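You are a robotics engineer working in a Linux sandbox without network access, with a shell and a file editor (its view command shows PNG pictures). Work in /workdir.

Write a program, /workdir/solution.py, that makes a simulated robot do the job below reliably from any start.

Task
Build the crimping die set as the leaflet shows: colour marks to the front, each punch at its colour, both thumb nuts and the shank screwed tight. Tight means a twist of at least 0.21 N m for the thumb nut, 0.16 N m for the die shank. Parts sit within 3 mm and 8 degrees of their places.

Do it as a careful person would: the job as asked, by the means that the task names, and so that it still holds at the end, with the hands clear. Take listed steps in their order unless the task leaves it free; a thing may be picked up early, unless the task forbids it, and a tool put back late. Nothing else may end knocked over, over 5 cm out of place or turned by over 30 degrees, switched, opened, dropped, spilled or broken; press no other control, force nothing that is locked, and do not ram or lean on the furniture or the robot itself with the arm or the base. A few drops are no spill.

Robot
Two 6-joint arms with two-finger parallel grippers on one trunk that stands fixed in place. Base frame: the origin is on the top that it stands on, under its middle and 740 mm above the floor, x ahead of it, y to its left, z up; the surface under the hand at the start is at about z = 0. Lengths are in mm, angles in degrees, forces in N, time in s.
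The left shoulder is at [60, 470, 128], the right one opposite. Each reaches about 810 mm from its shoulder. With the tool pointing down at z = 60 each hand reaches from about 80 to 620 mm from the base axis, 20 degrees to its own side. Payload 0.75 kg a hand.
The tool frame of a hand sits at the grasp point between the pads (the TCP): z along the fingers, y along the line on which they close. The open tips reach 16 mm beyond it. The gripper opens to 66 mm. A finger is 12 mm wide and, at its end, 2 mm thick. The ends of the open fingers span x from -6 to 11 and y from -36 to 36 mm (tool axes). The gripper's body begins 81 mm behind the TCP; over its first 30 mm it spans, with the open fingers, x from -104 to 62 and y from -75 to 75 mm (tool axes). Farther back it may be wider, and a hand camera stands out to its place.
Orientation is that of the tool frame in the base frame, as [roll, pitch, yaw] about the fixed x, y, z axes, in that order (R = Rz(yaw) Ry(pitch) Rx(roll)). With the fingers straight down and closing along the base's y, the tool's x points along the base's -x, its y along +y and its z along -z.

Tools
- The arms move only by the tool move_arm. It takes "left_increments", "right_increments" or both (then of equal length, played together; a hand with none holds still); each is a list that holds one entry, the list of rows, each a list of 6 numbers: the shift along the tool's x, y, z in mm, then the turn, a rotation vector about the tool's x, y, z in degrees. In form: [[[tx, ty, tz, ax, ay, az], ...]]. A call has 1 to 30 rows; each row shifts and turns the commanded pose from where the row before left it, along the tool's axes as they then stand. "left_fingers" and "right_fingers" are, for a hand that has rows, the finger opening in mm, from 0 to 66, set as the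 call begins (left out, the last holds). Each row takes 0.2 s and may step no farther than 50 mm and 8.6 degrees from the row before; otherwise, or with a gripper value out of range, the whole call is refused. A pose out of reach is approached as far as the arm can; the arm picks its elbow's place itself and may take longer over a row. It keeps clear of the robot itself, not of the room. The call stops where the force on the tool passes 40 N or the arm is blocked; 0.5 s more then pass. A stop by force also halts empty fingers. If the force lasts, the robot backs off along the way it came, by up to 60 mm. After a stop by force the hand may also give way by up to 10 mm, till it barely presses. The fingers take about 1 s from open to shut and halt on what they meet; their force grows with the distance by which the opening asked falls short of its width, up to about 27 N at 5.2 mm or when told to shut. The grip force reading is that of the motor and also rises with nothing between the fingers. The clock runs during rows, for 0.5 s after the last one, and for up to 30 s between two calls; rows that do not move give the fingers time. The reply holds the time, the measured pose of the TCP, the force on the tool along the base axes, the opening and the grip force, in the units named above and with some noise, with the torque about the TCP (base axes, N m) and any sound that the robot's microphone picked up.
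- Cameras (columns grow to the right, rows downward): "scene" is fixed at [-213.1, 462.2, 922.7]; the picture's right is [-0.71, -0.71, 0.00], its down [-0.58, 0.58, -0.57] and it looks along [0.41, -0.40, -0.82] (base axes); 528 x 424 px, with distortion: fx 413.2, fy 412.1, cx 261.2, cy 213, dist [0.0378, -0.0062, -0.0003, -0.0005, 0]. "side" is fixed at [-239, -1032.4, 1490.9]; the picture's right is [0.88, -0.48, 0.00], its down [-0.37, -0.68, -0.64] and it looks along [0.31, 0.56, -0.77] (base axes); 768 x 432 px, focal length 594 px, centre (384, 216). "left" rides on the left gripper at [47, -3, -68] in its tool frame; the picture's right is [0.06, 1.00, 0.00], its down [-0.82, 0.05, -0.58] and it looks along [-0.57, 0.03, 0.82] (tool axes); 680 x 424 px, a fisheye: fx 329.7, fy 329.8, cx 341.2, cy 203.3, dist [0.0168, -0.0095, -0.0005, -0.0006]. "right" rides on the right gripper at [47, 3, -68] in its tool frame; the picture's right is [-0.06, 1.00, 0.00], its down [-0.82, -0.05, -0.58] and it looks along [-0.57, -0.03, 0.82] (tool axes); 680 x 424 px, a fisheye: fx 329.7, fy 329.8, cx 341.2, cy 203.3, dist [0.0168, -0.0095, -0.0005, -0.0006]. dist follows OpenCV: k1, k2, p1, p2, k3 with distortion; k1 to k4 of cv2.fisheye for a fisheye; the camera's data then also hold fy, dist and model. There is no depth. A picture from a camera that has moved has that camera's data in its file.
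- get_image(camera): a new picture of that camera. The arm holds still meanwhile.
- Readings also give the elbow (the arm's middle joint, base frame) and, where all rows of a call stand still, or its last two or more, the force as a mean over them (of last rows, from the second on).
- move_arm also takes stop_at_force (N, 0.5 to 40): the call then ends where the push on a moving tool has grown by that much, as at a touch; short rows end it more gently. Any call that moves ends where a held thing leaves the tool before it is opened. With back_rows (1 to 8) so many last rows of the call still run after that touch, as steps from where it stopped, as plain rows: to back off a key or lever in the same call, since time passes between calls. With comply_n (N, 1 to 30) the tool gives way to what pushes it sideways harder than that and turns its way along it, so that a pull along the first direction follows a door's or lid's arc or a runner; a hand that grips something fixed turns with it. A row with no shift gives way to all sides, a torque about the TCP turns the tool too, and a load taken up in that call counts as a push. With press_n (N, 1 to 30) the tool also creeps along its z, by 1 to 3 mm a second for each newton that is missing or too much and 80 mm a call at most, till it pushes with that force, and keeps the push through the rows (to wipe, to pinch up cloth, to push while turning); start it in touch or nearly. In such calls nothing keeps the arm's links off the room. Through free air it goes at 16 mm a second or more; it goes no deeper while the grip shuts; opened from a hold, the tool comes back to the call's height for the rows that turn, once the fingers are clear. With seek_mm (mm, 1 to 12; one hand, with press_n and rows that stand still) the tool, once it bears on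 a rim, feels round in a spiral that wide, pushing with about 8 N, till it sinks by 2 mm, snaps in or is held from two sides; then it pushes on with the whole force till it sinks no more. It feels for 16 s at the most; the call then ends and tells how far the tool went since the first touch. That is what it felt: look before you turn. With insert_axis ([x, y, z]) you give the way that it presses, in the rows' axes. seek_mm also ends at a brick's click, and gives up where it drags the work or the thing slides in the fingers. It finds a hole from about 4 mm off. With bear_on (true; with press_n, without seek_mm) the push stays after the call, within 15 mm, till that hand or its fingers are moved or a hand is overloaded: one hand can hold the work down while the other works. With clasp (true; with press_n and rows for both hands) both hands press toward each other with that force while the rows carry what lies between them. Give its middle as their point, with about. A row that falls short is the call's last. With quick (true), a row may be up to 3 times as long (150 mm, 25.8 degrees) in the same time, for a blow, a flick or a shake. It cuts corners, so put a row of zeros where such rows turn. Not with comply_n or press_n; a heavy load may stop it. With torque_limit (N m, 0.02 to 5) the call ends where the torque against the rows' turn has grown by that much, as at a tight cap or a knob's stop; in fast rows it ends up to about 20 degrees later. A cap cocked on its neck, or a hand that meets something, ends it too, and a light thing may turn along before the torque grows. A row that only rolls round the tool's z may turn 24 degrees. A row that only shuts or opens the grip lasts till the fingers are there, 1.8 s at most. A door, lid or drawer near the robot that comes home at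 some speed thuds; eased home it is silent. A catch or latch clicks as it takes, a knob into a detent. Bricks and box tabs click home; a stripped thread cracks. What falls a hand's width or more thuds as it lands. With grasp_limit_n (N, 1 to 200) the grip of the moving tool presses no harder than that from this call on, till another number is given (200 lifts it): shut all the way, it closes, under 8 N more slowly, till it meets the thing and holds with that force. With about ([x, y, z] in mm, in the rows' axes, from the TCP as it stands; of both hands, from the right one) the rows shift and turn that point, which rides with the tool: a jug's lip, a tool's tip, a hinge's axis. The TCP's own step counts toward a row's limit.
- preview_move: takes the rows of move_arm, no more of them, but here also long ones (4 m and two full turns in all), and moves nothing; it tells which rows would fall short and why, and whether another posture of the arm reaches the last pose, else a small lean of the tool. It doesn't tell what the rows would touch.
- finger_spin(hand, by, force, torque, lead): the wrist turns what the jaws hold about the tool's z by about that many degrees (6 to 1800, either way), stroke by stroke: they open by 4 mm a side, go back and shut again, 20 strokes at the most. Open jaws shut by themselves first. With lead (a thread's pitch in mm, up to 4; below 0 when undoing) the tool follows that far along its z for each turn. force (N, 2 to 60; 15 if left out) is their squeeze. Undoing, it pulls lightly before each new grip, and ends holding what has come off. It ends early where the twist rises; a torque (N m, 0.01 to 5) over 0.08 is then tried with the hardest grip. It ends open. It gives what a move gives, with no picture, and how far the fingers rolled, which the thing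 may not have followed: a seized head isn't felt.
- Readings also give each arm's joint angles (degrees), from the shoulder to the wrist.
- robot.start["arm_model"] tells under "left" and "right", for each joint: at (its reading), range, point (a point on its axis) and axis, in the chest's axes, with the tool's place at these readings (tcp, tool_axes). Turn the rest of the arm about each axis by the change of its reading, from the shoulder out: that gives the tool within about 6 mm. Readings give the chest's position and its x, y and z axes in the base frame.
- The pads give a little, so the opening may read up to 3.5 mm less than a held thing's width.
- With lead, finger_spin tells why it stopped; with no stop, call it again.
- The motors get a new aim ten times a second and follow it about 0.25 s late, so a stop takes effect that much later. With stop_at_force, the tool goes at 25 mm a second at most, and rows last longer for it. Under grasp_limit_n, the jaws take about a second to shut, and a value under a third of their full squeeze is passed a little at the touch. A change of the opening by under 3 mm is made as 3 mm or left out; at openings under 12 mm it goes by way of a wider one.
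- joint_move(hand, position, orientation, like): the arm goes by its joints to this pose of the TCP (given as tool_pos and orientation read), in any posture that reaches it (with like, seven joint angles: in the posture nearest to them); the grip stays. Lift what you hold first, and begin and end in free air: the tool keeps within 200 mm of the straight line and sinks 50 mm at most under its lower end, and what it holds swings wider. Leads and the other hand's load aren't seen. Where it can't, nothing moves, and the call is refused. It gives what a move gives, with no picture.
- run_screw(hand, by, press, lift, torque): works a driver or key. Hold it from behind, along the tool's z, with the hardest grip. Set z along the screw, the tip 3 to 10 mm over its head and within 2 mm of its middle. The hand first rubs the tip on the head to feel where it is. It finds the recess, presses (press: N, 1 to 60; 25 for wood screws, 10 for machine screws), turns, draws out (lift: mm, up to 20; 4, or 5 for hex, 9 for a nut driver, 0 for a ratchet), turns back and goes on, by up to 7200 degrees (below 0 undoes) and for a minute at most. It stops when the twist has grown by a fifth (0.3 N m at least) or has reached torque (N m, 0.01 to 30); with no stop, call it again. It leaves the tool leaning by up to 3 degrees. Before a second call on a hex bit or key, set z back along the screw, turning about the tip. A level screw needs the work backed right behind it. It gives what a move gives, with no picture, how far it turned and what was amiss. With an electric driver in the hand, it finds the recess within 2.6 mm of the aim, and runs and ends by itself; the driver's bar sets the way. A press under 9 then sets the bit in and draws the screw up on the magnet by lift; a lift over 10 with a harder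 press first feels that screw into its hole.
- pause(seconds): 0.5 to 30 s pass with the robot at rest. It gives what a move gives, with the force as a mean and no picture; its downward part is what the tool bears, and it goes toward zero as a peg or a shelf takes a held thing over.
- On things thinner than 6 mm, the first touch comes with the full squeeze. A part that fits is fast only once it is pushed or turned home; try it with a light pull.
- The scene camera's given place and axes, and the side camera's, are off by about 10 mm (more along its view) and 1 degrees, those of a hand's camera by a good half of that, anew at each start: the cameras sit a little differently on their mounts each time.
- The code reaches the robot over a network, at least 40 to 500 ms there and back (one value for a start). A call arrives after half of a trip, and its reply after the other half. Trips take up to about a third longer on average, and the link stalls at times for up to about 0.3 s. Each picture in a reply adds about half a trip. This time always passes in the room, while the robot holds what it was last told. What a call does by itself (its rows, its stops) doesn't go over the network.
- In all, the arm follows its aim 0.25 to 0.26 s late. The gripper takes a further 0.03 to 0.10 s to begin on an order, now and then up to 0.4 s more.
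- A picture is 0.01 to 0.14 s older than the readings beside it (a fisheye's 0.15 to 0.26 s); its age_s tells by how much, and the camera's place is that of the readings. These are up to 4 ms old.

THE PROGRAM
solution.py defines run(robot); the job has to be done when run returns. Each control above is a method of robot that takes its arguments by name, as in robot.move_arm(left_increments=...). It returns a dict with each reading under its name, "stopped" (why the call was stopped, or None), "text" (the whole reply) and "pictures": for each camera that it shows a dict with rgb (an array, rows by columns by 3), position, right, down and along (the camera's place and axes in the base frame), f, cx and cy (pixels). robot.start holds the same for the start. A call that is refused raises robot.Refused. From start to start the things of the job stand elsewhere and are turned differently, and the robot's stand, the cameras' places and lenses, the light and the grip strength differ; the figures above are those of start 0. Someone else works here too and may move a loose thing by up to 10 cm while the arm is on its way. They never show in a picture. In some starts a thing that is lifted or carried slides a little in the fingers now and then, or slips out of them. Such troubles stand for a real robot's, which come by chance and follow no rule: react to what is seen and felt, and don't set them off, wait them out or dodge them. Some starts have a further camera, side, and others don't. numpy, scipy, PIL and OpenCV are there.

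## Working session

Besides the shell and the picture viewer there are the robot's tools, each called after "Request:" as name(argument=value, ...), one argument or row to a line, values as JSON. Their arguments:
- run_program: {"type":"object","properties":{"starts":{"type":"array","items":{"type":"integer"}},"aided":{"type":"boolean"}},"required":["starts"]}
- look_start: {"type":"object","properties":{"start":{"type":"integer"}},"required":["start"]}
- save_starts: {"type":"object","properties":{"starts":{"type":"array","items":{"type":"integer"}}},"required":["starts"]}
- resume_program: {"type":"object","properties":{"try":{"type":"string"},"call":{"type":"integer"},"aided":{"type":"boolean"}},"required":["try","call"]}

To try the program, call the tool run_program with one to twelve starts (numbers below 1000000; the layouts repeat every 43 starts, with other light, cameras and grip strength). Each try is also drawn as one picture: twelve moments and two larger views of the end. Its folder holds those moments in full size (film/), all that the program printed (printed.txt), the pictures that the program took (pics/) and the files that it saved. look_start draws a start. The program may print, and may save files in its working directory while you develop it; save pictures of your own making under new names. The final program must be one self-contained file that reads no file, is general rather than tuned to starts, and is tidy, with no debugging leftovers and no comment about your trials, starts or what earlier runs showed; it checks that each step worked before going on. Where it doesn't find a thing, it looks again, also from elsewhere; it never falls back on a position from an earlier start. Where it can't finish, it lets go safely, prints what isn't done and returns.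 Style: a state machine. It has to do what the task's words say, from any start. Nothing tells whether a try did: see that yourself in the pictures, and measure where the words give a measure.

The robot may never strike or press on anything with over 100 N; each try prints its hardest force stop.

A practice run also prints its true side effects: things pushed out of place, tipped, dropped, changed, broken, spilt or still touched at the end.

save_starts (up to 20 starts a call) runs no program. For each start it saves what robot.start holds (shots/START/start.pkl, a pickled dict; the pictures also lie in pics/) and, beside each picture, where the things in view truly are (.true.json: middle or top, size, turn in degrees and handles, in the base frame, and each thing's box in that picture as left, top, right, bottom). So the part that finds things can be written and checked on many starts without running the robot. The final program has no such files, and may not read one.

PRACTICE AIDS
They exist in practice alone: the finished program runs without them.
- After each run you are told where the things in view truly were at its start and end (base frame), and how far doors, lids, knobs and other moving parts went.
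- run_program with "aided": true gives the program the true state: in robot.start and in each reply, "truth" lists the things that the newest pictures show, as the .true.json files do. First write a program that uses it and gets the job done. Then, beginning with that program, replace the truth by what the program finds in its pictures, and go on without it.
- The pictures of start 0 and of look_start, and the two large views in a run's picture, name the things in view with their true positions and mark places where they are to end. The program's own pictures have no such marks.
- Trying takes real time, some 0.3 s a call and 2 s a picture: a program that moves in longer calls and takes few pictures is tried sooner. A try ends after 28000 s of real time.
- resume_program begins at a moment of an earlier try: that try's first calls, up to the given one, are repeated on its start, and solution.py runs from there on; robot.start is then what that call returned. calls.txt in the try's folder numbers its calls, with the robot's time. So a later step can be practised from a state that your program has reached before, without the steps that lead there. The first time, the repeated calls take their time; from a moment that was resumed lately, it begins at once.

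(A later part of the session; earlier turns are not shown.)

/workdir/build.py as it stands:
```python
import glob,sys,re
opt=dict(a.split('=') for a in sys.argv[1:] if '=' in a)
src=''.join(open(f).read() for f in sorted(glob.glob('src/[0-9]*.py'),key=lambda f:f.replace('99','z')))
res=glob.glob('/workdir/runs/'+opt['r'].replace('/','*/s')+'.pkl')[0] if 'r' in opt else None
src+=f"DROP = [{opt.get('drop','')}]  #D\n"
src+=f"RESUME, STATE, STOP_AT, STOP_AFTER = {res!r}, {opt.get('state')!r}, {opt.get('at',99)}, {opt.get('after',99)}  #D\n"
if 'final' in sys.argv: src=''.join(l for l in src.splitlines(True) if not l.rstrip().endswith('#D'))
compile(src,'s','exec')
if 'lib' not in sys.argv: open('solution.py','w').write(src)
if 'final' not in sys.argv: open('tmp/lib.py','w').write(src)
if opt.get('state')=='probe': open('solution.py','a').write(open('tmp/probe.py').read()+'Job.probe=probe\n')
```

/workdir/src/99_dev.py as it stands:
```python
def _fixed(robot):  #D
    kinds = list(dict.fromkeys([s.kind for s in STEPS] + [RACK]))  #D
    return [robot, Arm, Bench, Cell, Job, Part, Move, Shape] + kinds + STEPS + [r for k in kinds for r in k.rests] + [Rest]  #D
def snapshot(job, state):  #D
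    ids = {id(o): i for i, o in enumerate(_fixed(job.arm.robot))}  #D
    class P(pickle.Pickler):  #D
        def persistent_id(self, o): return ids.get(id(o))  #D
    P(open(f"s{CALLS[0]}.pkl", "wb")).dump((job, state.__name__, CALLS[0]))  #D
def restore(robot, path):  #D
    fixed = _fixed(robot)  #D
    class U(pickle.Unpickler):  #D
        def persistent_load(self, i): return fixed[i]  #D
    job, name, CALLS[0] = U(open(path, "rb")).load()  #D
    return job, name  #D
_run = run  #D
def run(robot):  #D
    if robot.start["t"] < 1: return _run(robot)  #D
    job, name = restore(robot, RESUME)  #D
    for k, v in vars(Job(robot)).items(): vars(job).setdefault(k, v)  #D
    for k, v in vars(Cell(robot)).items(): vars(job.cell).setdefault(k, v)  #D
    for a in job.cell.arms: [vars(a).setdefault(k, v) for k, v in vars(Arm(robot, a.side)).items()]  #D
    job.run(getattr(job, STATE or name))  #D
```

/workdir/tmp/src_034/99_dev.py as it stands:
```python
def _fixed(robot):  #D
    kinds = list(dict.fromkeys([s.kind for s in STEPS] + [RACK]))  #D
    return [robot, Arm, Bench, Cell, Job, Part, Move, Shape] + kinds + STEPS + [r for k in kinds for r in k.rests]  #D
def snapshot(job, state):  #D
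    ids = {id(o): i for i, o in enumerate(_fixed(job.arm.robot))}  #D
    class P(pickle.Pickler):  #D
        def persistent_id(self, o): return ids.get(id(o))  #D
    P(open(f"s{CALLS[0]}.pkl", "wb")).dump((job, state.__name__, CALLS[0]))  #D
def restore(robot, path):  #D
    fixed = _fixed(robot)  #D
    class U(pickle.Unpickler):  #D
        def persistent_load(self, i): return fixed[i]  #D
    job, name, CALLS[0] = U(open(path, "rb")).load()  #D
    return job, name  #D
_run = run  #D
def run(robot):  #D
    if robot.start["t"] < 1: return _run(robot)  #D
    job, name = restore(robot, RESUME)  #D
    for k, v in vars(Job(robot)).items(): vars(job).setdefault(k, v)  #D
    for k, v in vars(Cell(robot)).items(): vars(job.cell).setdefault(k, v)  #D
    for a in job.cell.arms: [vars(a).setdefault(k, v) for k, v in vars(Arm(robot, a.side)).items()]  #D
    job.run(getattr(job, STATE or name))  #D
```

Request:
run_program(
  starts=[1,3,4,6,8],
  aided=true,
)

```text
start 1: the program crashed; ended at 1136 s after 468 calls; force stops 0; side effects: none; picture: runs/035_start1/film.png
truly, at the start (base frame, mm): die shoe middle [216.0, -115.0, 63.0], turned 38.0 degrees; anvil middle [434.0, 270.0, 12.0], turned -108.0 degrees; strip guide middle [330.0, 309.0, 10.0], turned -138.0 degrees; stop post middle [236.0, 174.0, 20.0], turned -61.0 degrees; die spring middle [187.0, 335.0, 25.0], turned 158.0 degrees; guide bush middle [144.0, 90.0, 14.0], turned 93.0 degrees; strip guide middle [93.0, 187.0, 10.0], turned 67.0 degrees; stop post middle [307.0, 176.0, 20.0], turned 87.0 degrees; die spring middle [197.0, 420.0, 25.0], turned -20.0 degrees; guide bush middle [368.0, 458.0, 14.0], turned 23.0 degrees; punch plate middle [351.0, 97.0, 6.0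], turned -12.0 degrees; wire punch middle [206.0, -361.0, 26.0], turned -95.0 degrees; sleeve punch middle [213.0, -277.0, 26.0], turned -95.0 degrees; trim punch middle [210.0, -319.0, 26.0], turned -95.0 degrees; top plate middle [439.0, -186.0, 11.0], turned -97.0 degrees; thumb nut middle [335.0, -261.0, 8.0], turned 33.0 degrees
truly, at the end (base frame, mm): die shoe middle [216.0, -115.0, 63.0], turned 38.0 degrees; anvil middle [216.0, -115.0, 34.0], turned 38.0 degrees; strip guide middle [180.0, -64.0, 7.0], turned 38.0 degrees; stop post middle [236.0, 174.0, 20.0], turned -61.0 degrees; die spring middle [187.0, 335.0, 25.0], turned 158.0 degrees; guide bush middle [144.0, 90.0, 14.0], turned 93.0 degrees; strip guide middle [162.0, -51.0, 7.0], turned 37.0 degrees; stop post middle [307.0, 176.0, 20.0], turned 87.0 degrees; die spring middle [197.0, 420.0, 25.0], turned -20.0 degrees; guide bush middle [368.0, 458.0, 14.0], turned 23.0 degrees; punch plate middle [351.0, 97.0, 6.0], turned -12.0 degrees; wire punch middle [206.0, -361.0, 26.0], turned -95.0 degrees; sleeve punch middle [213.0, -277.0, 26.0], turned -95.0 degrees; trim punch middle [210.0, -319.0, 26.0], turned -95.0 degrees; top plate middle [439.0, -186.0, 11.0], turned -97.0 degrees; thumb nut middle [335.0, -261.0, 8.0], turned 33.0 degrees
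align: DROP anvil
align: DROP strip guide
align: DROP strip guide
search: the strip guide was not found
grasp: the fingers did not close on the strip guide
search: the strip guide was not found
Traceback (most recent call last):
  File "solution.py", line 2441, in run
    if robot.start["t"] < 1: return _run(robot)  #D
                                    ~~~~^^^^^^^
  File "solution.py", line 2424, in run
    job.run(job.survey)
    ~~~~~~~^^^^^^^^^^^^
  File "solution.py", line 1994, in run
    note(f"== {state.__name__} t={self.arm.t:.0f} calls={CALLS[0]}"); snapshot(self, state)  #D
                                                                      ~~~~~~~~^^^^^^^^^^^^^
  File "solution.py", line 2432, in snapshot
    P(open(f"s{CALLS[0]}.pkl", "wb")).dump((job, state.__name__, CALLS[0]))  #D
    ~~~~~~~~~~~~~~~~~~~~~~~~~~~~~~~~~~~~~~^^^^^^^^^^^^^^^^^^^^^^^^^^^^^^^^^
_pickle.PicklingError: Can't pickle <class '<run_path>.Rest'>: import of module '<run_path>' failed

start 3: the program crashed; ended at 208 s after 103 calls; force stops 0; side effects: none; picture: runs/035_start3/film.png
truly, at the start (base frame, mm): die shoe middle [249.0, -51.0, 63.0], turned -117.0 degrees; anvil middle [413.0, -69.0, 12.0], turned -64.0 degrees; strip guide middle [190.0, 140.0, 10.0], turned 26.0 degrees; stop post middle [248.0, 396.0, 20.0], turned -11.0 degrees; die spring middle [300.0, 113.0, 25.0], turned 137.0 degrees; guide bush middle [547.0, 199.0, 14.0], turned -105.0 degrees; strip guide middle [137.0, 216.0, 10.0], turned -31.0 degrees; stop post middle [336.0, 408.0, 20.0], turned 179.0 degrees; die spring middle [349.0, 302.0, 25.0], turned -70.0 degrees; guide bush middle [269.0, 243.0, 14.0], turned 36.0 degrees; punch plate middle [408.0, 143.0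, 6.0], turned -75.0 degrees; wire punch middle [180.0, -308.0, 26.0], turned -83.0 degrees; sleeve punch middle [169.0, -225.0, 26.0], turned -83.0 degrees; trim punch middle [175.0, -266.0, 26.0], turned -83.0 degrees; top plate middle [444.0, -252.0, 11.0], turned 78.0 degrees; thumb nut middle [328.0, -257.0, 8.0], turned -62.0 degrees
truly, at the end (base frame, mm): die shoe middle [249.0, -51.0, 63.0], turned -117.0 degrees; anvil middle [288.0, -38.0, 39.0], turned -144.0 degrees; strip guide middle [190.0, 140.0, 10.0], turned 26.0 degrees; stop post middle [248.0, 396.0, 20.0], turned -11.0 degrees; die spring middle [300.0, 113.0, 25.0], turned 137.0 degrees; guide bush middle [547.0, 199.0, 14.0], turned -105.0 degrees; strip guide middle [137.0, 216.0, 10.0], turned -31.0 degrees; stop post middle [336.0, 408.0, 20.0], turned 179.0 degrees; die spring middle [349.0, 302.0, 25.0], turned -70.0 degrees; guide bush middle [269.0, 243.0, 14.0], turned 36.0 degrees; punch plate middle [408.0, 143.0, 6.0], turned -75.0 degrees; wire punch middle [180.0, -308.0, 26.0], turned -83.0 degrees; sleeve punch middle [169.0, -225.0, 26.0], turned -83.0 degrees; trim punch middle [175.0, -266.0, 26.0], turned -83.0 degrees; top plate middle [444.0, -252.0, 11.0], turned 78.0 degrees; thumb nut middle [328.0, -257.0, 8.0], turned -62.0 degrees
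align: DROP anvil
Traceback (most recent call last):
  File "solution.py", line 2441, in run
    if robot.start["t"] < 1: return _run(robot)  #D
                                    ~~~~^^^^^^^
  File "solution.py", line 2424, in run
    job.run(job.survey)
    ~~~~~~~^^^^^^^^^^^^
  File "solution.py", line 1994, in run
    note(f"== {state.__name__} t={self.arm.t:.0f} calls={CALLS[0]}"); snapshot(self, state)  #D
                                                                      ~~~~~~~~^^^^^^^^^^^^^
  File "solution.py", line 2432, in snapshot
    P(open(f"s{CALLS[0]}.pkl", "wb")).dump((job, state.__name__, CALLS[0]))  #D
    ~~~~~~~~~~~~~~~~~~~~~~~~~~~~~~~~~~~~~~^^^^^^^^^^^^^^^^^^^^^^^^^^^^^^^^^
_pickle.PicklingError: Can't pickle <class '<run_path>.Rest'>: import of module '<run_path>' failed

start 4: the program crashed; ended at 257 s after 138 calls; force stops 0; side effects: none; picture: runs/035_start4/film.png
truly, at the start (base frame, mm): die shoe middle [199.0, -54.0, 63.0], turned -165.0 degrees; anvil middle [149.0, 90.0, 12.0], turned 85.0 degrees; strip guide middle [455.0, 380.0, 10.0], turned 9.0 degrees; stop post middle [342.0, 78.0, 20.0], turned -135.0 degrees; die spring middle [199.0, 67.0, 25.0], turned 120.0 degrees; guide bush middle [206.0, 389.0, 14.0], turned 18.0 degrees; strip guide middle [363.0, 392.0, 10.0], turned -71.0 degrees; stop post middle [330.0, 178.0, 20.0], turned 70.0 degrees; die spring middle [348.0, 242.0, 25.0], turned 56.0 degrees; guide bush middle [394.0, 113.0, 14.0], turned -159.0 degrees; punch plate middle [419.0, -44.0, 6.0], turned -84.0 degrees; wire punch middle [88.0, -303.0, 26.0], turned -122.0 degrees; sleeve punch middle [132.0, -232.0, 26.0], turned -122.0 degrees; trim punch middle [110.0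, -268.0, 26.0], turned -122.0 degrees; top plate middle [402.0, -275.0, 11.0], turned -66.0 degrees; thumb nut middle [247.0, -277.0, 8.0], turned -105.0 degrees
truly, at the end (base frame, mm): die shoe middle [199.0, -54.0, 63.0], turned -165.0 degrees; anvil middle [220.0, -73.0, 37.0], turned -166.0 degrees; strip guide middle [455.0, 380.0, 10.0], turned 9.0 degrees; stop post middle [342.0, 78.0, 20.0], turned -135.0 degrees; die spring middle [199.0, 67.0, 25.0], turned 120.0 degrees; guide bush middle [206.0, 389.0, 14.0], turned 18.0 degrees; strip guide middle [363.0, 392.0, 10.0], turned -71.0 degrees; stop post middle [330.0, 178.0, 20.0], turned 70.0 degrees; die spring middle [348.0, 242.0, 25.0], turned 56.0 degrees; guide bush middle [394.0, 113.0, 14.0], turned -159.0 degrees; punch plate middle [419.0, -44.0, 6.0], turned -84.0 degrees; wire punch middle [88.0, -303.0, 26.0], turned -122.0 degrees; sleeve punch middle [132.0, -232.0, 26.0], turned -122.0 degrees; trim punch middle [110.0, -268.0, 26.0], turned -122.0 degrees; top plate middle [402.0, -275.0, 11.0], turned -66.0 degrees; thumb nut middle [247.0, -277.0, 8.0], turned -105.0 degrees
align: DROP anvil
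Traceback (most recent call last):
  File "solution.py", line 2441, in run
    if robot.start["t"] < 1: return _run(robot)  #D
                                    ~~~~^^^^^^^
  File "solution.py", line 2424, in run
    job.run(job.survey)
    ~~~~~~~^^^^^^^^^^^^
  File "solution.py", line 1994, in run
    note(f"== {state.__name__} t={self.arm.t:.0f} calls={CALLS[0]}"); snapshot(self, state)  #D
                                                                      ~~~~~~~~^^^^^^^^^^^^^
  File "solution.py", line 2432, in snapshot
    P(open(f"s{CALLS[0]}.pkl", "wb")).dump((job, state.__name__, CALLS[0]))  #D
    ~~~~~~~~~~~~~~~~~~~~~~~~~~~~~~~~~~~~~~^^^^^^^^^^^^^^^^^^^^^^^^^^^^^^^^^
_pickle.PicklingError: Can't pickle <class '<run_path>.Rest'>: import of module '<run_path>' failed

start 6: the program crashed; ended at 463 s after 168 calls; force stops 0; side effects: none; picture: runs/035_start6/film.png
truly, at the start (base frame, mm): die shoe middle [273.0, -161.0, 63.0], turned -102.0 degrees; anvil middle [94.0, -78.0, 12.0], turned -95.0 degrees; strip guide middle [393.0, 156.0, 10.0], turned -136.0 degrees; stop post middle [85.0, 28.0, 20.0], turned 33.0 degrees; die spring middle [293.0, 65.0, 25.0], turned 93.0 degrees; guide bush middle [506.0, 282.0, 14.0], turned 91.0 degrees; strip guide middle [333.0, -3.0, 10.0], turned 21.0 degrees; stop post middle [226.0, 30.0, 20.0], turned -35.0 degrees; die spring middle [265.0, 252.0, 25.0], turned -69.0 degrees; guide bush middle [406.0, 240.0, 14.0], turned 95.0 degrees; punch plate middle [515.0, 69.0, 6.0], turned -92.0 degrees; wire punch middle [284.0, -413.0, 26.0], turned -66.0 degrees; sleeve punch middle [249.0, -336.0, 26.0], turned -66.0 degrees; trim punch middle [267.0, -375.0, 26.0], turned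 -66.0 degrees; top plate middle [475.0, -173.0, 11.0], turned 76.0 degrees; thumb nut middle [394.0, -268.0, 8.0], turned -64.0 degrees
truly, at the end (base frame, mm): die shoe middle [273.0, -161.0, 63.0], turned -102.0 degrees; anvil middle [297.0, -164.0, 34.0], turned -104.0 degrees; strip guide middle [393.0, 156.0, 10.0], turned -136.0 degrees; stop post middle [85.0, 28.0, 20.0], turned 33.0 degrees; die spring middle [293.0, 65.0, 25.0], turned 93.0 degrees; guide bush middle [506.0, 282.0, 14.0], turned 91.0 degrees; strip guide middle [333.0, -3.0, 10.0], turned 21.0 degrees; stop post middle [226.0, 30.0, 20.0], turned -35.0 degrees; die spring middle [265.0, 252.0, 25.0], turned -69.0 degrees; guide bush middle [406.0, 240.0, 14.0], turned 95.0 degrees; punch plate middle [515.0, 69.0, 6.0], turned -92.0 degrees; wire punch middle [284.0, -413.0, 26.0], turned -66.0 degrees; sleeve punch middle [249.0, -336.0, 26.0], turned -66.0 degrees; trim punch middle [267.0, -375.0, 26.0], turned -66.0 degrees; top plate middle [475.0, -173.0, 11.0], turned 76.0 degrees; thumb nut middle [394.0, -268.0, 8.0], turned -64.0 degrees
align: DROP anvil
search: the anvil was not found
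Traceback (most recent call last):
  File "solution.py", line 2441, in run
    if robot.start["t"] < 1: return _run(robot)  #D
                                    ~~~~^^^^^^^
  File "solution.py", line 2424, in run
    job.run(job.survey)
    ~~~~~~~^^^^^^^^^^^^
  File "solution.py", line 1994, in run
    note(f"== {state.__name__} t={self.arm.t:.0f} calls={CALLS[0]}"); snapshot(self, state)  #D
                                                                      ~~~~~~~~^^^^^^^^^^^^^
  File "solution.py", line 2432, in snapshot
    P(open(f"s{CALLS[0]}.pkl", "wb")).dump((job, state.__name__, CALLS[0]))  #D
    ~~~~~~~~~~~~~~~~~~~~~~~~~~~~~~~~~~~~~~^^^^^^^^^^^^^^^^^^^^^^^^^^^^^^^^^
_pickle.PicklingError: Can't pickle <class '<run_path>.Rest'>: import of module '<run_path>' failed

start 8: the program crashed; ended at 434 s after 165 calls; force stops 0; side effects: none; picture: runs/035_start8/film.png
truly, at the start (base frame, mm): die shoe middle [226.0, -19.0, 63.0], turned 110.0 degrees; anvil middle [285.0, 245.0, 12.0], turned -138.0 degrees; strip guide middle [353.0, 416.0, 10.0], turned 0.0 degrees; stop post middle [461.0, 404.0, 20.0], turned 124.0 degrees; die spring middle [281.0, 349.0, 25.0], turned 159.0 degrees; guide bush middle [270.0, 154.0, 14.0], turned -63.0 degrees; strip guide middle [97.0, 154.0, 10.0], turned -53.0 degrees; stop post middle [137.0, 296.0, 20.0], turned -7.0 degrees; die spring middle [393.0, 337.0, 25.0], turned 110.0 degrees; guide bush middle [271.0, 427.0, 14.0], turned 1.0 degrees; punch plate middle [446.0, 129.0, 6.0], turned -119.0 degrees; wire punch middle [282.0, -286.0, 26.0], turned -61.0 degrees; sleeve punch middle [241.0, -213.0, 26.0], turned -61.0 degrees; trim punch middle [262.0, -249.0, 26.0],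 turned -61.0 degrees; top plate middle [424.0, -89.0, 11.0], turned 64.0 degrees; thumb nut middle [375.0, -236.0, 8.0], turned -100.0 degrees
truly, at the end (base frame, mm): die shoe middle [226.0, -19.0, 63.0], turned 110.0 degrees; anvil middle [231.0, -18.0, 38.0], turned 117.0 degrees; strip guide middle [353.0, 416.0, 10.0], turned 0.0 degrees; stop post middle [461.0, 404.0, 20.0], turned 124.0 degrees; die spring middle [281.0, 349.0, 25.0], turned 159.0 degrees; guide bush middle [270.0, 154.0, 14.0], turned -63.0 degrees; strip guide middle [97.0, 154.0, 10.0], turned -53.0 degrees; stop post middle [137.0, 296.0, 20.0], turned -7.0 degrees; die spring middle [393.0, 337.0, 25.0], turned 110.0 degrees; guide bush middle [271.0, 427.0, 14.0], turned 1.0 degrees; punch plate middle [446.0, 129.0, 6.0], turned -119.0 degrees; wire punch middle [282.0, -286.0, 26.0], turned -61.0 degrees; sleeve punch middle [241.0, -213.0, 26.0], turned -61.0 degrees; trim punch middle [262.0, -249.0, 26.0], turned -61.0 degrees; top plate middle [424.0, -89.0, 11.0], turned 64.0 degrees; thumb nut middle [375.0, -236.0, 8.0], turned -100.0 degrees
align: DROP anvil
search: the anvil was not found
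Traceback (most recent call last):
  File "solution.py", line 2441, in run
    if robot.start["t"] < 1: return _run(robot)  #D
                                    ~~~~^^^^^^^
  File "solution.py", line 2424, in run
    job.run(job.survey)
    ~~~~~~~^^^^^^^^^^^^
  File "solution.py", line 1994, in run
    note(f"== {state.__name__} t={self.arm.t:.0f} calls={CALLS[0]}"); snapshot(self, state)  #D
                                                                      ~~~~~~~~^^^^^^^^^^^^^
  File "solution.py", line 2432, in snapshot
    P(open(f"s{CALLS[0]}.pkl", "wb")).dump((job, state.__name__, CALLS[0]))  #D
    ~~~~~~~~~~~~~~~~~~~~~~~~~~~~~~~~~~~~~~^^^^^^^^^^^^^^^^^^^^^^^^^^^^^^^^^
_pickle.PicklingError: Can't pickle <class '<run_path>.Rest'>: import of module '<run_path>' failed
```

```bash
cd /workdir && sed -i 's/\[r for k in kinds for r in k.rests\]  #D/[r for k in kinds for r in k.rests] + [Rest]  #D/' src/99_dev.py && python build.py lib && for s in 1 3 4 6 8; do echo "--- $s"; grep -h '^TROUBLE\|^on shoe\|^identify\|^found\|^plan\|^LOST' runs/035_start$s/notes.txt | sed 's/array//g; s/  */ /g; s/np.float64//g' | cut -c1-260 | tail -n +2; done
```

```text
--- 1
found spring upright 0.89 [186.3 336.6 0.5] 0.00
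found red punch upright 0.86 [ 206.9 -359.5 -0.4] 0.00
found spring upright 0.85 [196.7 421.3 0.1] -0.00
found anvil upright 0.83 [436.8 271.2 0.2] 71.52
found thumb nut upright 0.83 [ 335.7 -259.9 0.3] 0.00
found punch plate upright 0.82 [352.2 98.5 2.7] -11.54
found stop post upright 0.81 [237.1 174.9 -0.3] -0.00
found thumb nut upright 0.78 [ 311.1 -330.4 0.1] 0.00
found stop post upright 0.77 [307.6 179.9 -0.5] 0.00
found yellow punch upright 0.76 [ 214.1 -275.3 -0.7] 0.00
found green punch upright 0.76 [ 210.5 -317.5 -0.8] 0.00
found guide bush upright 0.75 [367.6 460.4 0.3] 0.00
found guide bush upright 0.75 [145. 92.8 0.3] 0.00
found strip guide upright 0.75 [332.5 313.7 0.1] 41.92
found strip guide upright 0.66 [ 93.4 189.1 0. ] 68.22
found shank upright 0.63 [ 375.3 -363.5 0. ] -0.00
found rack upright 0.54 [ 210.6 -318.5 0.5] 85.18
plan anvil upright [436.8 271.2] left 14.43 upright [128. 0. 0.] [-81.6 31.4 84. 1.4 65.4 -79.4]
plan anvil upright [128. 0.] right 4.10 None [ 216.9 -112.9 22. ] [ 67.8 15.5 105.1 -4.5 59.3 26. ]
TROUBLE DROP anvil
LOST anvil [ 218.1 -108.2 143.6] [ 3.9 3. 143.6]
on shoe anvil [40, 41, 42, 43, 44] [('upright', 0.49, ([ 4.3, -0.5, 37.2]), ([-0., -0., 1.])), ('upright', 0.49, ([ 4.3, -0.5, 37.2]), ([-0., -0., 1.])), ('upright', 0.48, ([ 4.3, -0.5, 37.2]), ([-0., -0., 1.]))]
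plan anvil upright [ 220.6 -110.6] right 4.64 None [ 216.9 -112.9 22. ] [ 67.8 15.5 105.1 -4.5 59.3 26. ]
plan strip guide upright [ 93.4 189.1] left 5.71 None [193.9 -82.6 22. ] [-77. 52.6 41.9 1.4 86.3 66.8]
TROUBLE DROP strip guide
LOST strip guide [188.8 -79.8 94.2] [-2.2 43.3 94.2]
found strip guide on its side 0.69 [164.5 -49.4 0. ] 39.24
identify strip guide [56, 57] [('on its side', 0.6), ('on its side', 0.59), ('upright', 0.39), ('upside down', 0.34), ('upright', 0.33), ('on its side', 0.21), ('upside down', 0.17)]
plan strip guide upright [332.5 313.7] left 5.81 None [193.9 -82.6 22. ] [-77. 52.6 41.9 1.4 86.3 66.8]
TROUBLE DROP strip guide
LOST strip guide [194.7 -79.1 91. ] [ 2.8 40.3 91. ]
on shoe strip guide [62, 63, 64, 65, 66] [('askew', 0.23, ([-5.6, 61.2, 19.9]), ([-0.5, 0.6, -0.6])), ('askew', 0.23, ([-3.6, 61.8, 20.4]), ([ 0.2, -0.2, -1. ])), ('askew', 0.18, ([-5.3, 69.3, 20.3]), ([ 0.6, -0.8, 0.1]))]
found strip guide upright 0.67 [161.2 -47.6 -0.2] 38.49
identify strip guide [72, 73] [('on its side', 0.7), ('on its side', 0.69), ('on its side', 0.45), ('upright', 0.37), ('upright', 0.37), ('upside down', 0.33), ('on end', 0.28)]
on shoe strip guide [75, 76, 77, 78, 79] [('askew', 0.31, ([-7. , 60.9, 8.8]), ([-0.6, 0.8, -0.2])), ('askew', 0.3, ([ -94.2, -111. , 52.8]), ([1. , 0.2, 0.1])), ('askew', 0.27, ([ -94.1, -110.9, 52.7]), ([1. , 0.2, 0.1]))]
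found strip guide on its side 0.64 [162.6 -49.1 0.5] 37.42
TROUBLE the strip guide was not found
on shoe strip guide [101, 102, 103, 104, 105] [('askew', 0.24, ([ 7.1, 60.4, 13.7]), ([ 0.2, -0.1, -1. ])), ('askew', 0.24, ([ 8.7, 60.4, 14.5]), ([-0.2, -0.4, -0.9])), ('askew', 0.23, ([ 8.8, 61.5, 14.6]), ([ 0.4, -0.5, -0.8]))]
found strip guide on its side 0.75 [163.4 -48.6 0.4] 36.85
found strip guide on end 0.60 [149.2 -57.1 -0.3] 35.57
identify strip guide [] []
plan strip guide on end [149.2 -57.1] right 25.82 on end [ 250.5 -198. 26. ] [ 55.1 6.8 117.9 -4.5 55.3 51.4]
TROUBLE the fingers did not close on the strip guide
on shoe strip guide [120, 121, 122, 123, 124] [('askew', 0.28, ([ 7.1, 61.9, 15. ]), ([-0.6, 0.8, -0.2])), ('askew', 0.26, ([ 5.8, 62.5, 17.4]), ([-0.6, 0.8, -0.2])), ('askew', 0.24, ([ 3.8, 62.4, 17. ]), ([-0.6, 0.8, -0.2]))]
TROUBLE the strip guide was not found
on shoe strip guide [146, 147, 148, 149, 150] [('askew', 0.53, ([ 2.5, 60.8, 8.5]), ([-0.6, 0.8, -0.2])), ('askew', 0.26, ([ 7.4, 60.4, 14.3]), ([ 0.2, -0.1, -1. ])), ('askew', 0.25, ([ 9.2, 59.4, 10. ]), ([-0.1, 0.2, 1. ]))]
--- 3
found red punch upright 0.88 [ 181.8 -310.2 0.2] -0.00
found stop post upright 0.87 [344. 406.7 -0.4] -0.00
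found spring upright 0.86 [303.9 110.4 0.5] -0.00
found stop post upright 0.85 [254.6 395. -0.4] -0.00
found spring upright 0.85 [353.9 299.2 0.3] -0.00
found anvil upright 0.84 [415.6 -72.3 -0.6] 115.38
found strip guide upright 0.84 [193. 137.4 0.2] 25.80
found thumb nut upright 0.79 [ 330. -259.9 0.3] 0.00
found punch plate upright 0.78 [412.9 139.7 1.4] -75.38
found green punch upright 0.75 [ 176.6 -268.2 -0.2] -0.00
found thumb nut upright 0.74 [ 270.4 -281.7 0. ] -0.00
found yellow punch upright 0.74 [ 171.4 -226.5 -0. ] -0.00
found strip guide upright 0.74 [141.7 214.5 -0. ] 148.64
found guide bush upright 0.73 [552.5 193.6 -0.1] 0.00
found guide bush upright 0.67 [273.8 241.1 0.2] -0.00
found shank upright 0.56 [ 312.3 -401.4 0. ] -0.00
found rack upright 0.50 [ 176.6 -266.8 0.7] 97.05
plan anvil upright [415.6 -72.3] right 4.02 None [252.2 -52.7 22. ] [65.2 26.3 87.1 1.3 66.6 1.9]
TROUBLE DROP anvil
LOST anvil [240.4 -16.1 142.5] [-27.2 -27.1 142.5]
on shoe anvil [36, 37, 38, 39, 40] [('askew', 0.42, ([-22.5, 27.2, 41.1]), ([-0.5, 0.8, -0.3])), ('askew', 0.38, ([-26. , 27.4, 42.8]), ([ 0.2, -0.2, -0.9])), ('askew', 0.35, ([-20.8, 27.6, 39.1]), ([-0.6, 0.7, -0.5]))]
--- 4
found strip guide upright 0.87 [361. 393.5 0. ] 108.09
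found spring upright 0.87 [346. 243.6 0.7] -0.00
found stop post upright 0.86 [328.9 178.4 -0.3] -0.00
found top plate upright 0.85 [ 399.5 -274.8 -0.9] 113.50
found anvil upright 0.85 [145.9 90.8 -0. ] 84.44
found thumb nut upright 0.84 [ 244.1 -277.4 0. ] -0.00
found strip guide upright 0.83 [452.4 380.4 0.4] 8.50
found thumb nut upright 0.83 [ 228.7 -222.8 0.1] 0.00
found punch plate upright 0.81 [416.8 -43.9 0.6] -83.97
found yellow punch upright 0.80 [ 129.3 -232.3 -0.1] -0.00
found red punch upright 0.78 [ 85.9 -303.3 0.5] -0.00
found stop post upright 0.76 [340. 79.1 -0.5] 0.00
found green punch upright 0.76 [ 108.5 -268. -1.5] 0.00
found guide bush upright 0.73 [392.8 115.1 -0.3] 0.00
found guide bush upright 0.69 [204.2 390.1 0.1] 0.00
found shank lying 0.57 [ 257. -427.7 0. ] -39.52
found rack upright 0.51 [ 107.6 -266.9 0.1] 58.12
plan anvil upright [145.9 90.8] left 16.08 upright [128. 44. 0.] [-77.6 39.8 71.9 -6.6 90.4 -17.3]
plan anvil upright [128. 44.] right 4.17 None [196.7 -53.8 22. ] [71.5 22.4 93.5 -0.3 63.1 58.2]
TROUBLE DROP anvil
LOST anvil [225.6 -52.7 144.6] [-28.2 6.4 144.6]
on shoe anvil [40, 41, 42, 43, 44] [('askew', 0.42, ([-15.9, 22.6, 36. ]), ([-0.1, 0.7, -0.6])), ('askew', 0.34, ([-15.7, 23.4, 36.8]), ([-0.2, 0.7, 0.7])), ('askew', 0.32, ([-16.4, 23.1, 34.4]), ([-0.1, 0.6, 0.8]))]
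--- 6
found anvil upright 0.88 [ 94.9 -76.7 -0. ] 85.24
found top plate upright 0.87 [ 476.6 -170.3 -0.5] 76.74
found red punch upright 0.84 [ 286.3 -411.4 0.3] 0.00
found spring upright 0.83 [291.9 66.4 0.1] 0.00
found thumb nut upright 0.82 [ 395. -266.1 0.3] -0.00
found punch plate upright 0.80 [514.6 72.6 1.2] -91.82
found thumb nut upright 0.79 [ 393.4 -389.3 0.2] 0.00
found guide bush upright 0.79 [504.7 286.9 -0.1] 0.00
found stop post upright 0.78 [225. 31.6 -0.3] 0.00
found stop post upright 0.77 [84.4 31.1 -0.3] 0.00
found strip guide upright 0.76 [393.1 159.3 -0.2] 44.03
found guide bush upright 0.75 [405.6 244.4 -0.1] 0.00
found yellow punch upright 0.74 [ 252.1 -335. -0.5] 0.00
found green punch upright 0.67 [ 269.4 -372.9 -1. ] 0.00
found shank upright 0.65 [ 454.5 -385.7 -0. ] -0.00
found strip guide upright 0.65 [332.4 0. -0.5] 20.82
found rack upright 0.60 [ 269.2 -371.8 0.6] 114.71
plan anvil upright [ 94.9 -76.7] right 6.62 None [ 274.2 -158.9 22. ] [ 55.7 13.5 108.3 -2. 59.9 -25.7]
TROUBLE DROP anvil
LOST anvil [ 271.7 -164.1 141.9] [ 5.7 -1.4 141.9]
on shoe anvil [36, 37, 38, 39, 40] [('askew', 0.33, ([-9.1, 18.1, 42.3]), ([ 0., -0., -1.])), ('askew', 0.31, ([-2.8, 20.3, 38.7]), ([ 0. , 0.2, -1. ])), ('upright', 0.27, ([-4.6, 24.3, 35.1]), ([-0., 0., 1.]))]
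found shank lying 0.61 [ 470.3 -403. -0.2] 130.77
found shank upright 0.60 [ 453.5 -384. 0.6] -0.00
TROUBLE the anvil was not found
on shoe anvil [62, 63, 64, 65, 66] [('askew', 0.36, ([ 8., 23., 44.]), ([-0.1, -0. , -1. ])), ('upright', 0.27, ([ 3.9, 25.2, 34.2]), ([-0., 0., 1.])), ('askew', 0.27, ([ 2.9, 27.3, 38.1]), ([-1. , 0.2, -0.2]))]
--- 8
found spring upright 0.88 [281. 350. 0.4] 0.00
found spring upright 0.86 [393.2 339.1 0.1] 0.00
found stop post upright 0.84 [461.1 408.3 -0.3] -0.00
found punch plate upright 0.82 [446.8 130.9 2.8] -118.22
found stop post upright 0.82 [138.2 297.4 -0.4] 0.00
found anvil upright 0.80 [286.7 245.5 0.1] 42.29
found thumb nut upright 0.80 [ 352.8 -311. 0.2] -0.00
found thumb nut upright 0.80 [ 379.8 -234.7 0.2] 0.00
found red punch upright 0.80 [ 286.2 -284. -1. ] 0.00
found guide bush upright 0.79 [271.6 429.2 0.4] -0.00
found strip guide upright 0.79 [352.9 419.8 -0.2] 0.78
found guide bush upright 0.77 [271.2 156.2 0.2] -0.00
found yellow punch upright 0.75 [ 244.4 -210.7 -0.2] -0.00
found strip guide upright 0.71 [ 98.3 154.4 0. ] 128.00
found green punch upright 0.71 [ 265.5 -247.4 -0.7] 0.00
found shank upright 0.64 [ 463.7 -262.7 0.3] -0.00
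found rack upright 0.55 [ 264.7 -246.3 0.6] 119.59
plan anvil upright [286.7 245.5] left 4.10 None [228. -18. 22.] [-71.6 37.4 68.2 -0.1 73.3 -4.1]
TROUBLE DROP anvil
LOST anvil [218.5 -24.6 147. ] [ -2.8 11.2 147. ]
on shoe anvil [36, 37, 38, 39, 40] [('askew', 0.31, ([-5.2, -5.4, 36.9]), ([-0.3, -0.1, 0.9])), ('askew', 0.31, ([-3.6, -6.9, 40.6]), ([-0.8, -0.4, -0.4])), ('askew', 0.3, ([-5.3, -0.6, 42.5]), ([ 0.9, 0.4, -0.1]))]
found top plate upright 0.87 [428.5 -85. -1. ] 64.64
TROUBLE the anvil was not found
on shoe anvil [62, 63, 64, 65, 66] [('askew', 0.36, ([-1.3, -1.5, 38.6]), ([0.9, 0.5, 0.1])), ('askew', 0.35, ([-1.1, -3.3, 37.5]), ([-0.2, -0. , 1. ])), ('askew', 0.32, ([-0.8, -5.2, 38.6]), ([-0.8, -0.4, -0.3]))]
```

```bash
cd /workdir && wc -l src/*.py && cat build.py && ls runs | tail -20
```

```text
   149 src/1_geometry.py
   261 src/2_shapes.py
   162 src/3_vision.py
   115 src/3b_colour.py
   125 src/4_parts.py
   203 src/4b_finder.py
   288 src/5_arm.py
   151 src/6_bench.py
   217 src/7_plan.py
   290 src/8_cell.py
    22 src/99_dev.py
   463 src/9_job.py
  2446 total
import glob,sys,re
opt=dict(a.split('=') for a in sys.argv[1:] if '=' in a)
src=''.join(open(f).read() for f in sorted(glob.glob('src/[0-9]*.py'),key=lambda f:f.replace('99','z')))
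res=glob.glob('/workdir/runs/'+opt['r'].replace('/','*/s')+'.pkl')[0] if 'r' in opt else None
src+=f"DROP = [{opt.get('drop','')}]  #D\n"
src+=f"RESUME, STATE, STOP_AT, STOP_AFTER = {res!r}, {opt.get('state')!r}, {opt.get('at',99)}, {opt.get('after',99)}  #D\n"
if 'final' in sys.argv: src=''.join(l for l in src.splitlines(True) if not l.rstrip().endswith('#D'))
compile(src,'s','exec')
if 'lib' not in sys.argv: open('solution.py','w').write(src)
if 'final' not in sys.argv: open('tmp/lib.py','w').write(src)
if opt.get('state')=='probe': open('solution.py','a').write(open('tmp/probe.py').read()+'Job.probe=probe\n')
028_start9
029_start9
030_start9
031_start9
032_start9
033_start0
033_start1
033_start2
033_start3
034_start0
034_start2
034_start4
034_start5
034_start6
034_start7
035_start1
035_start3
035_start4
035_start6
035_start8
```

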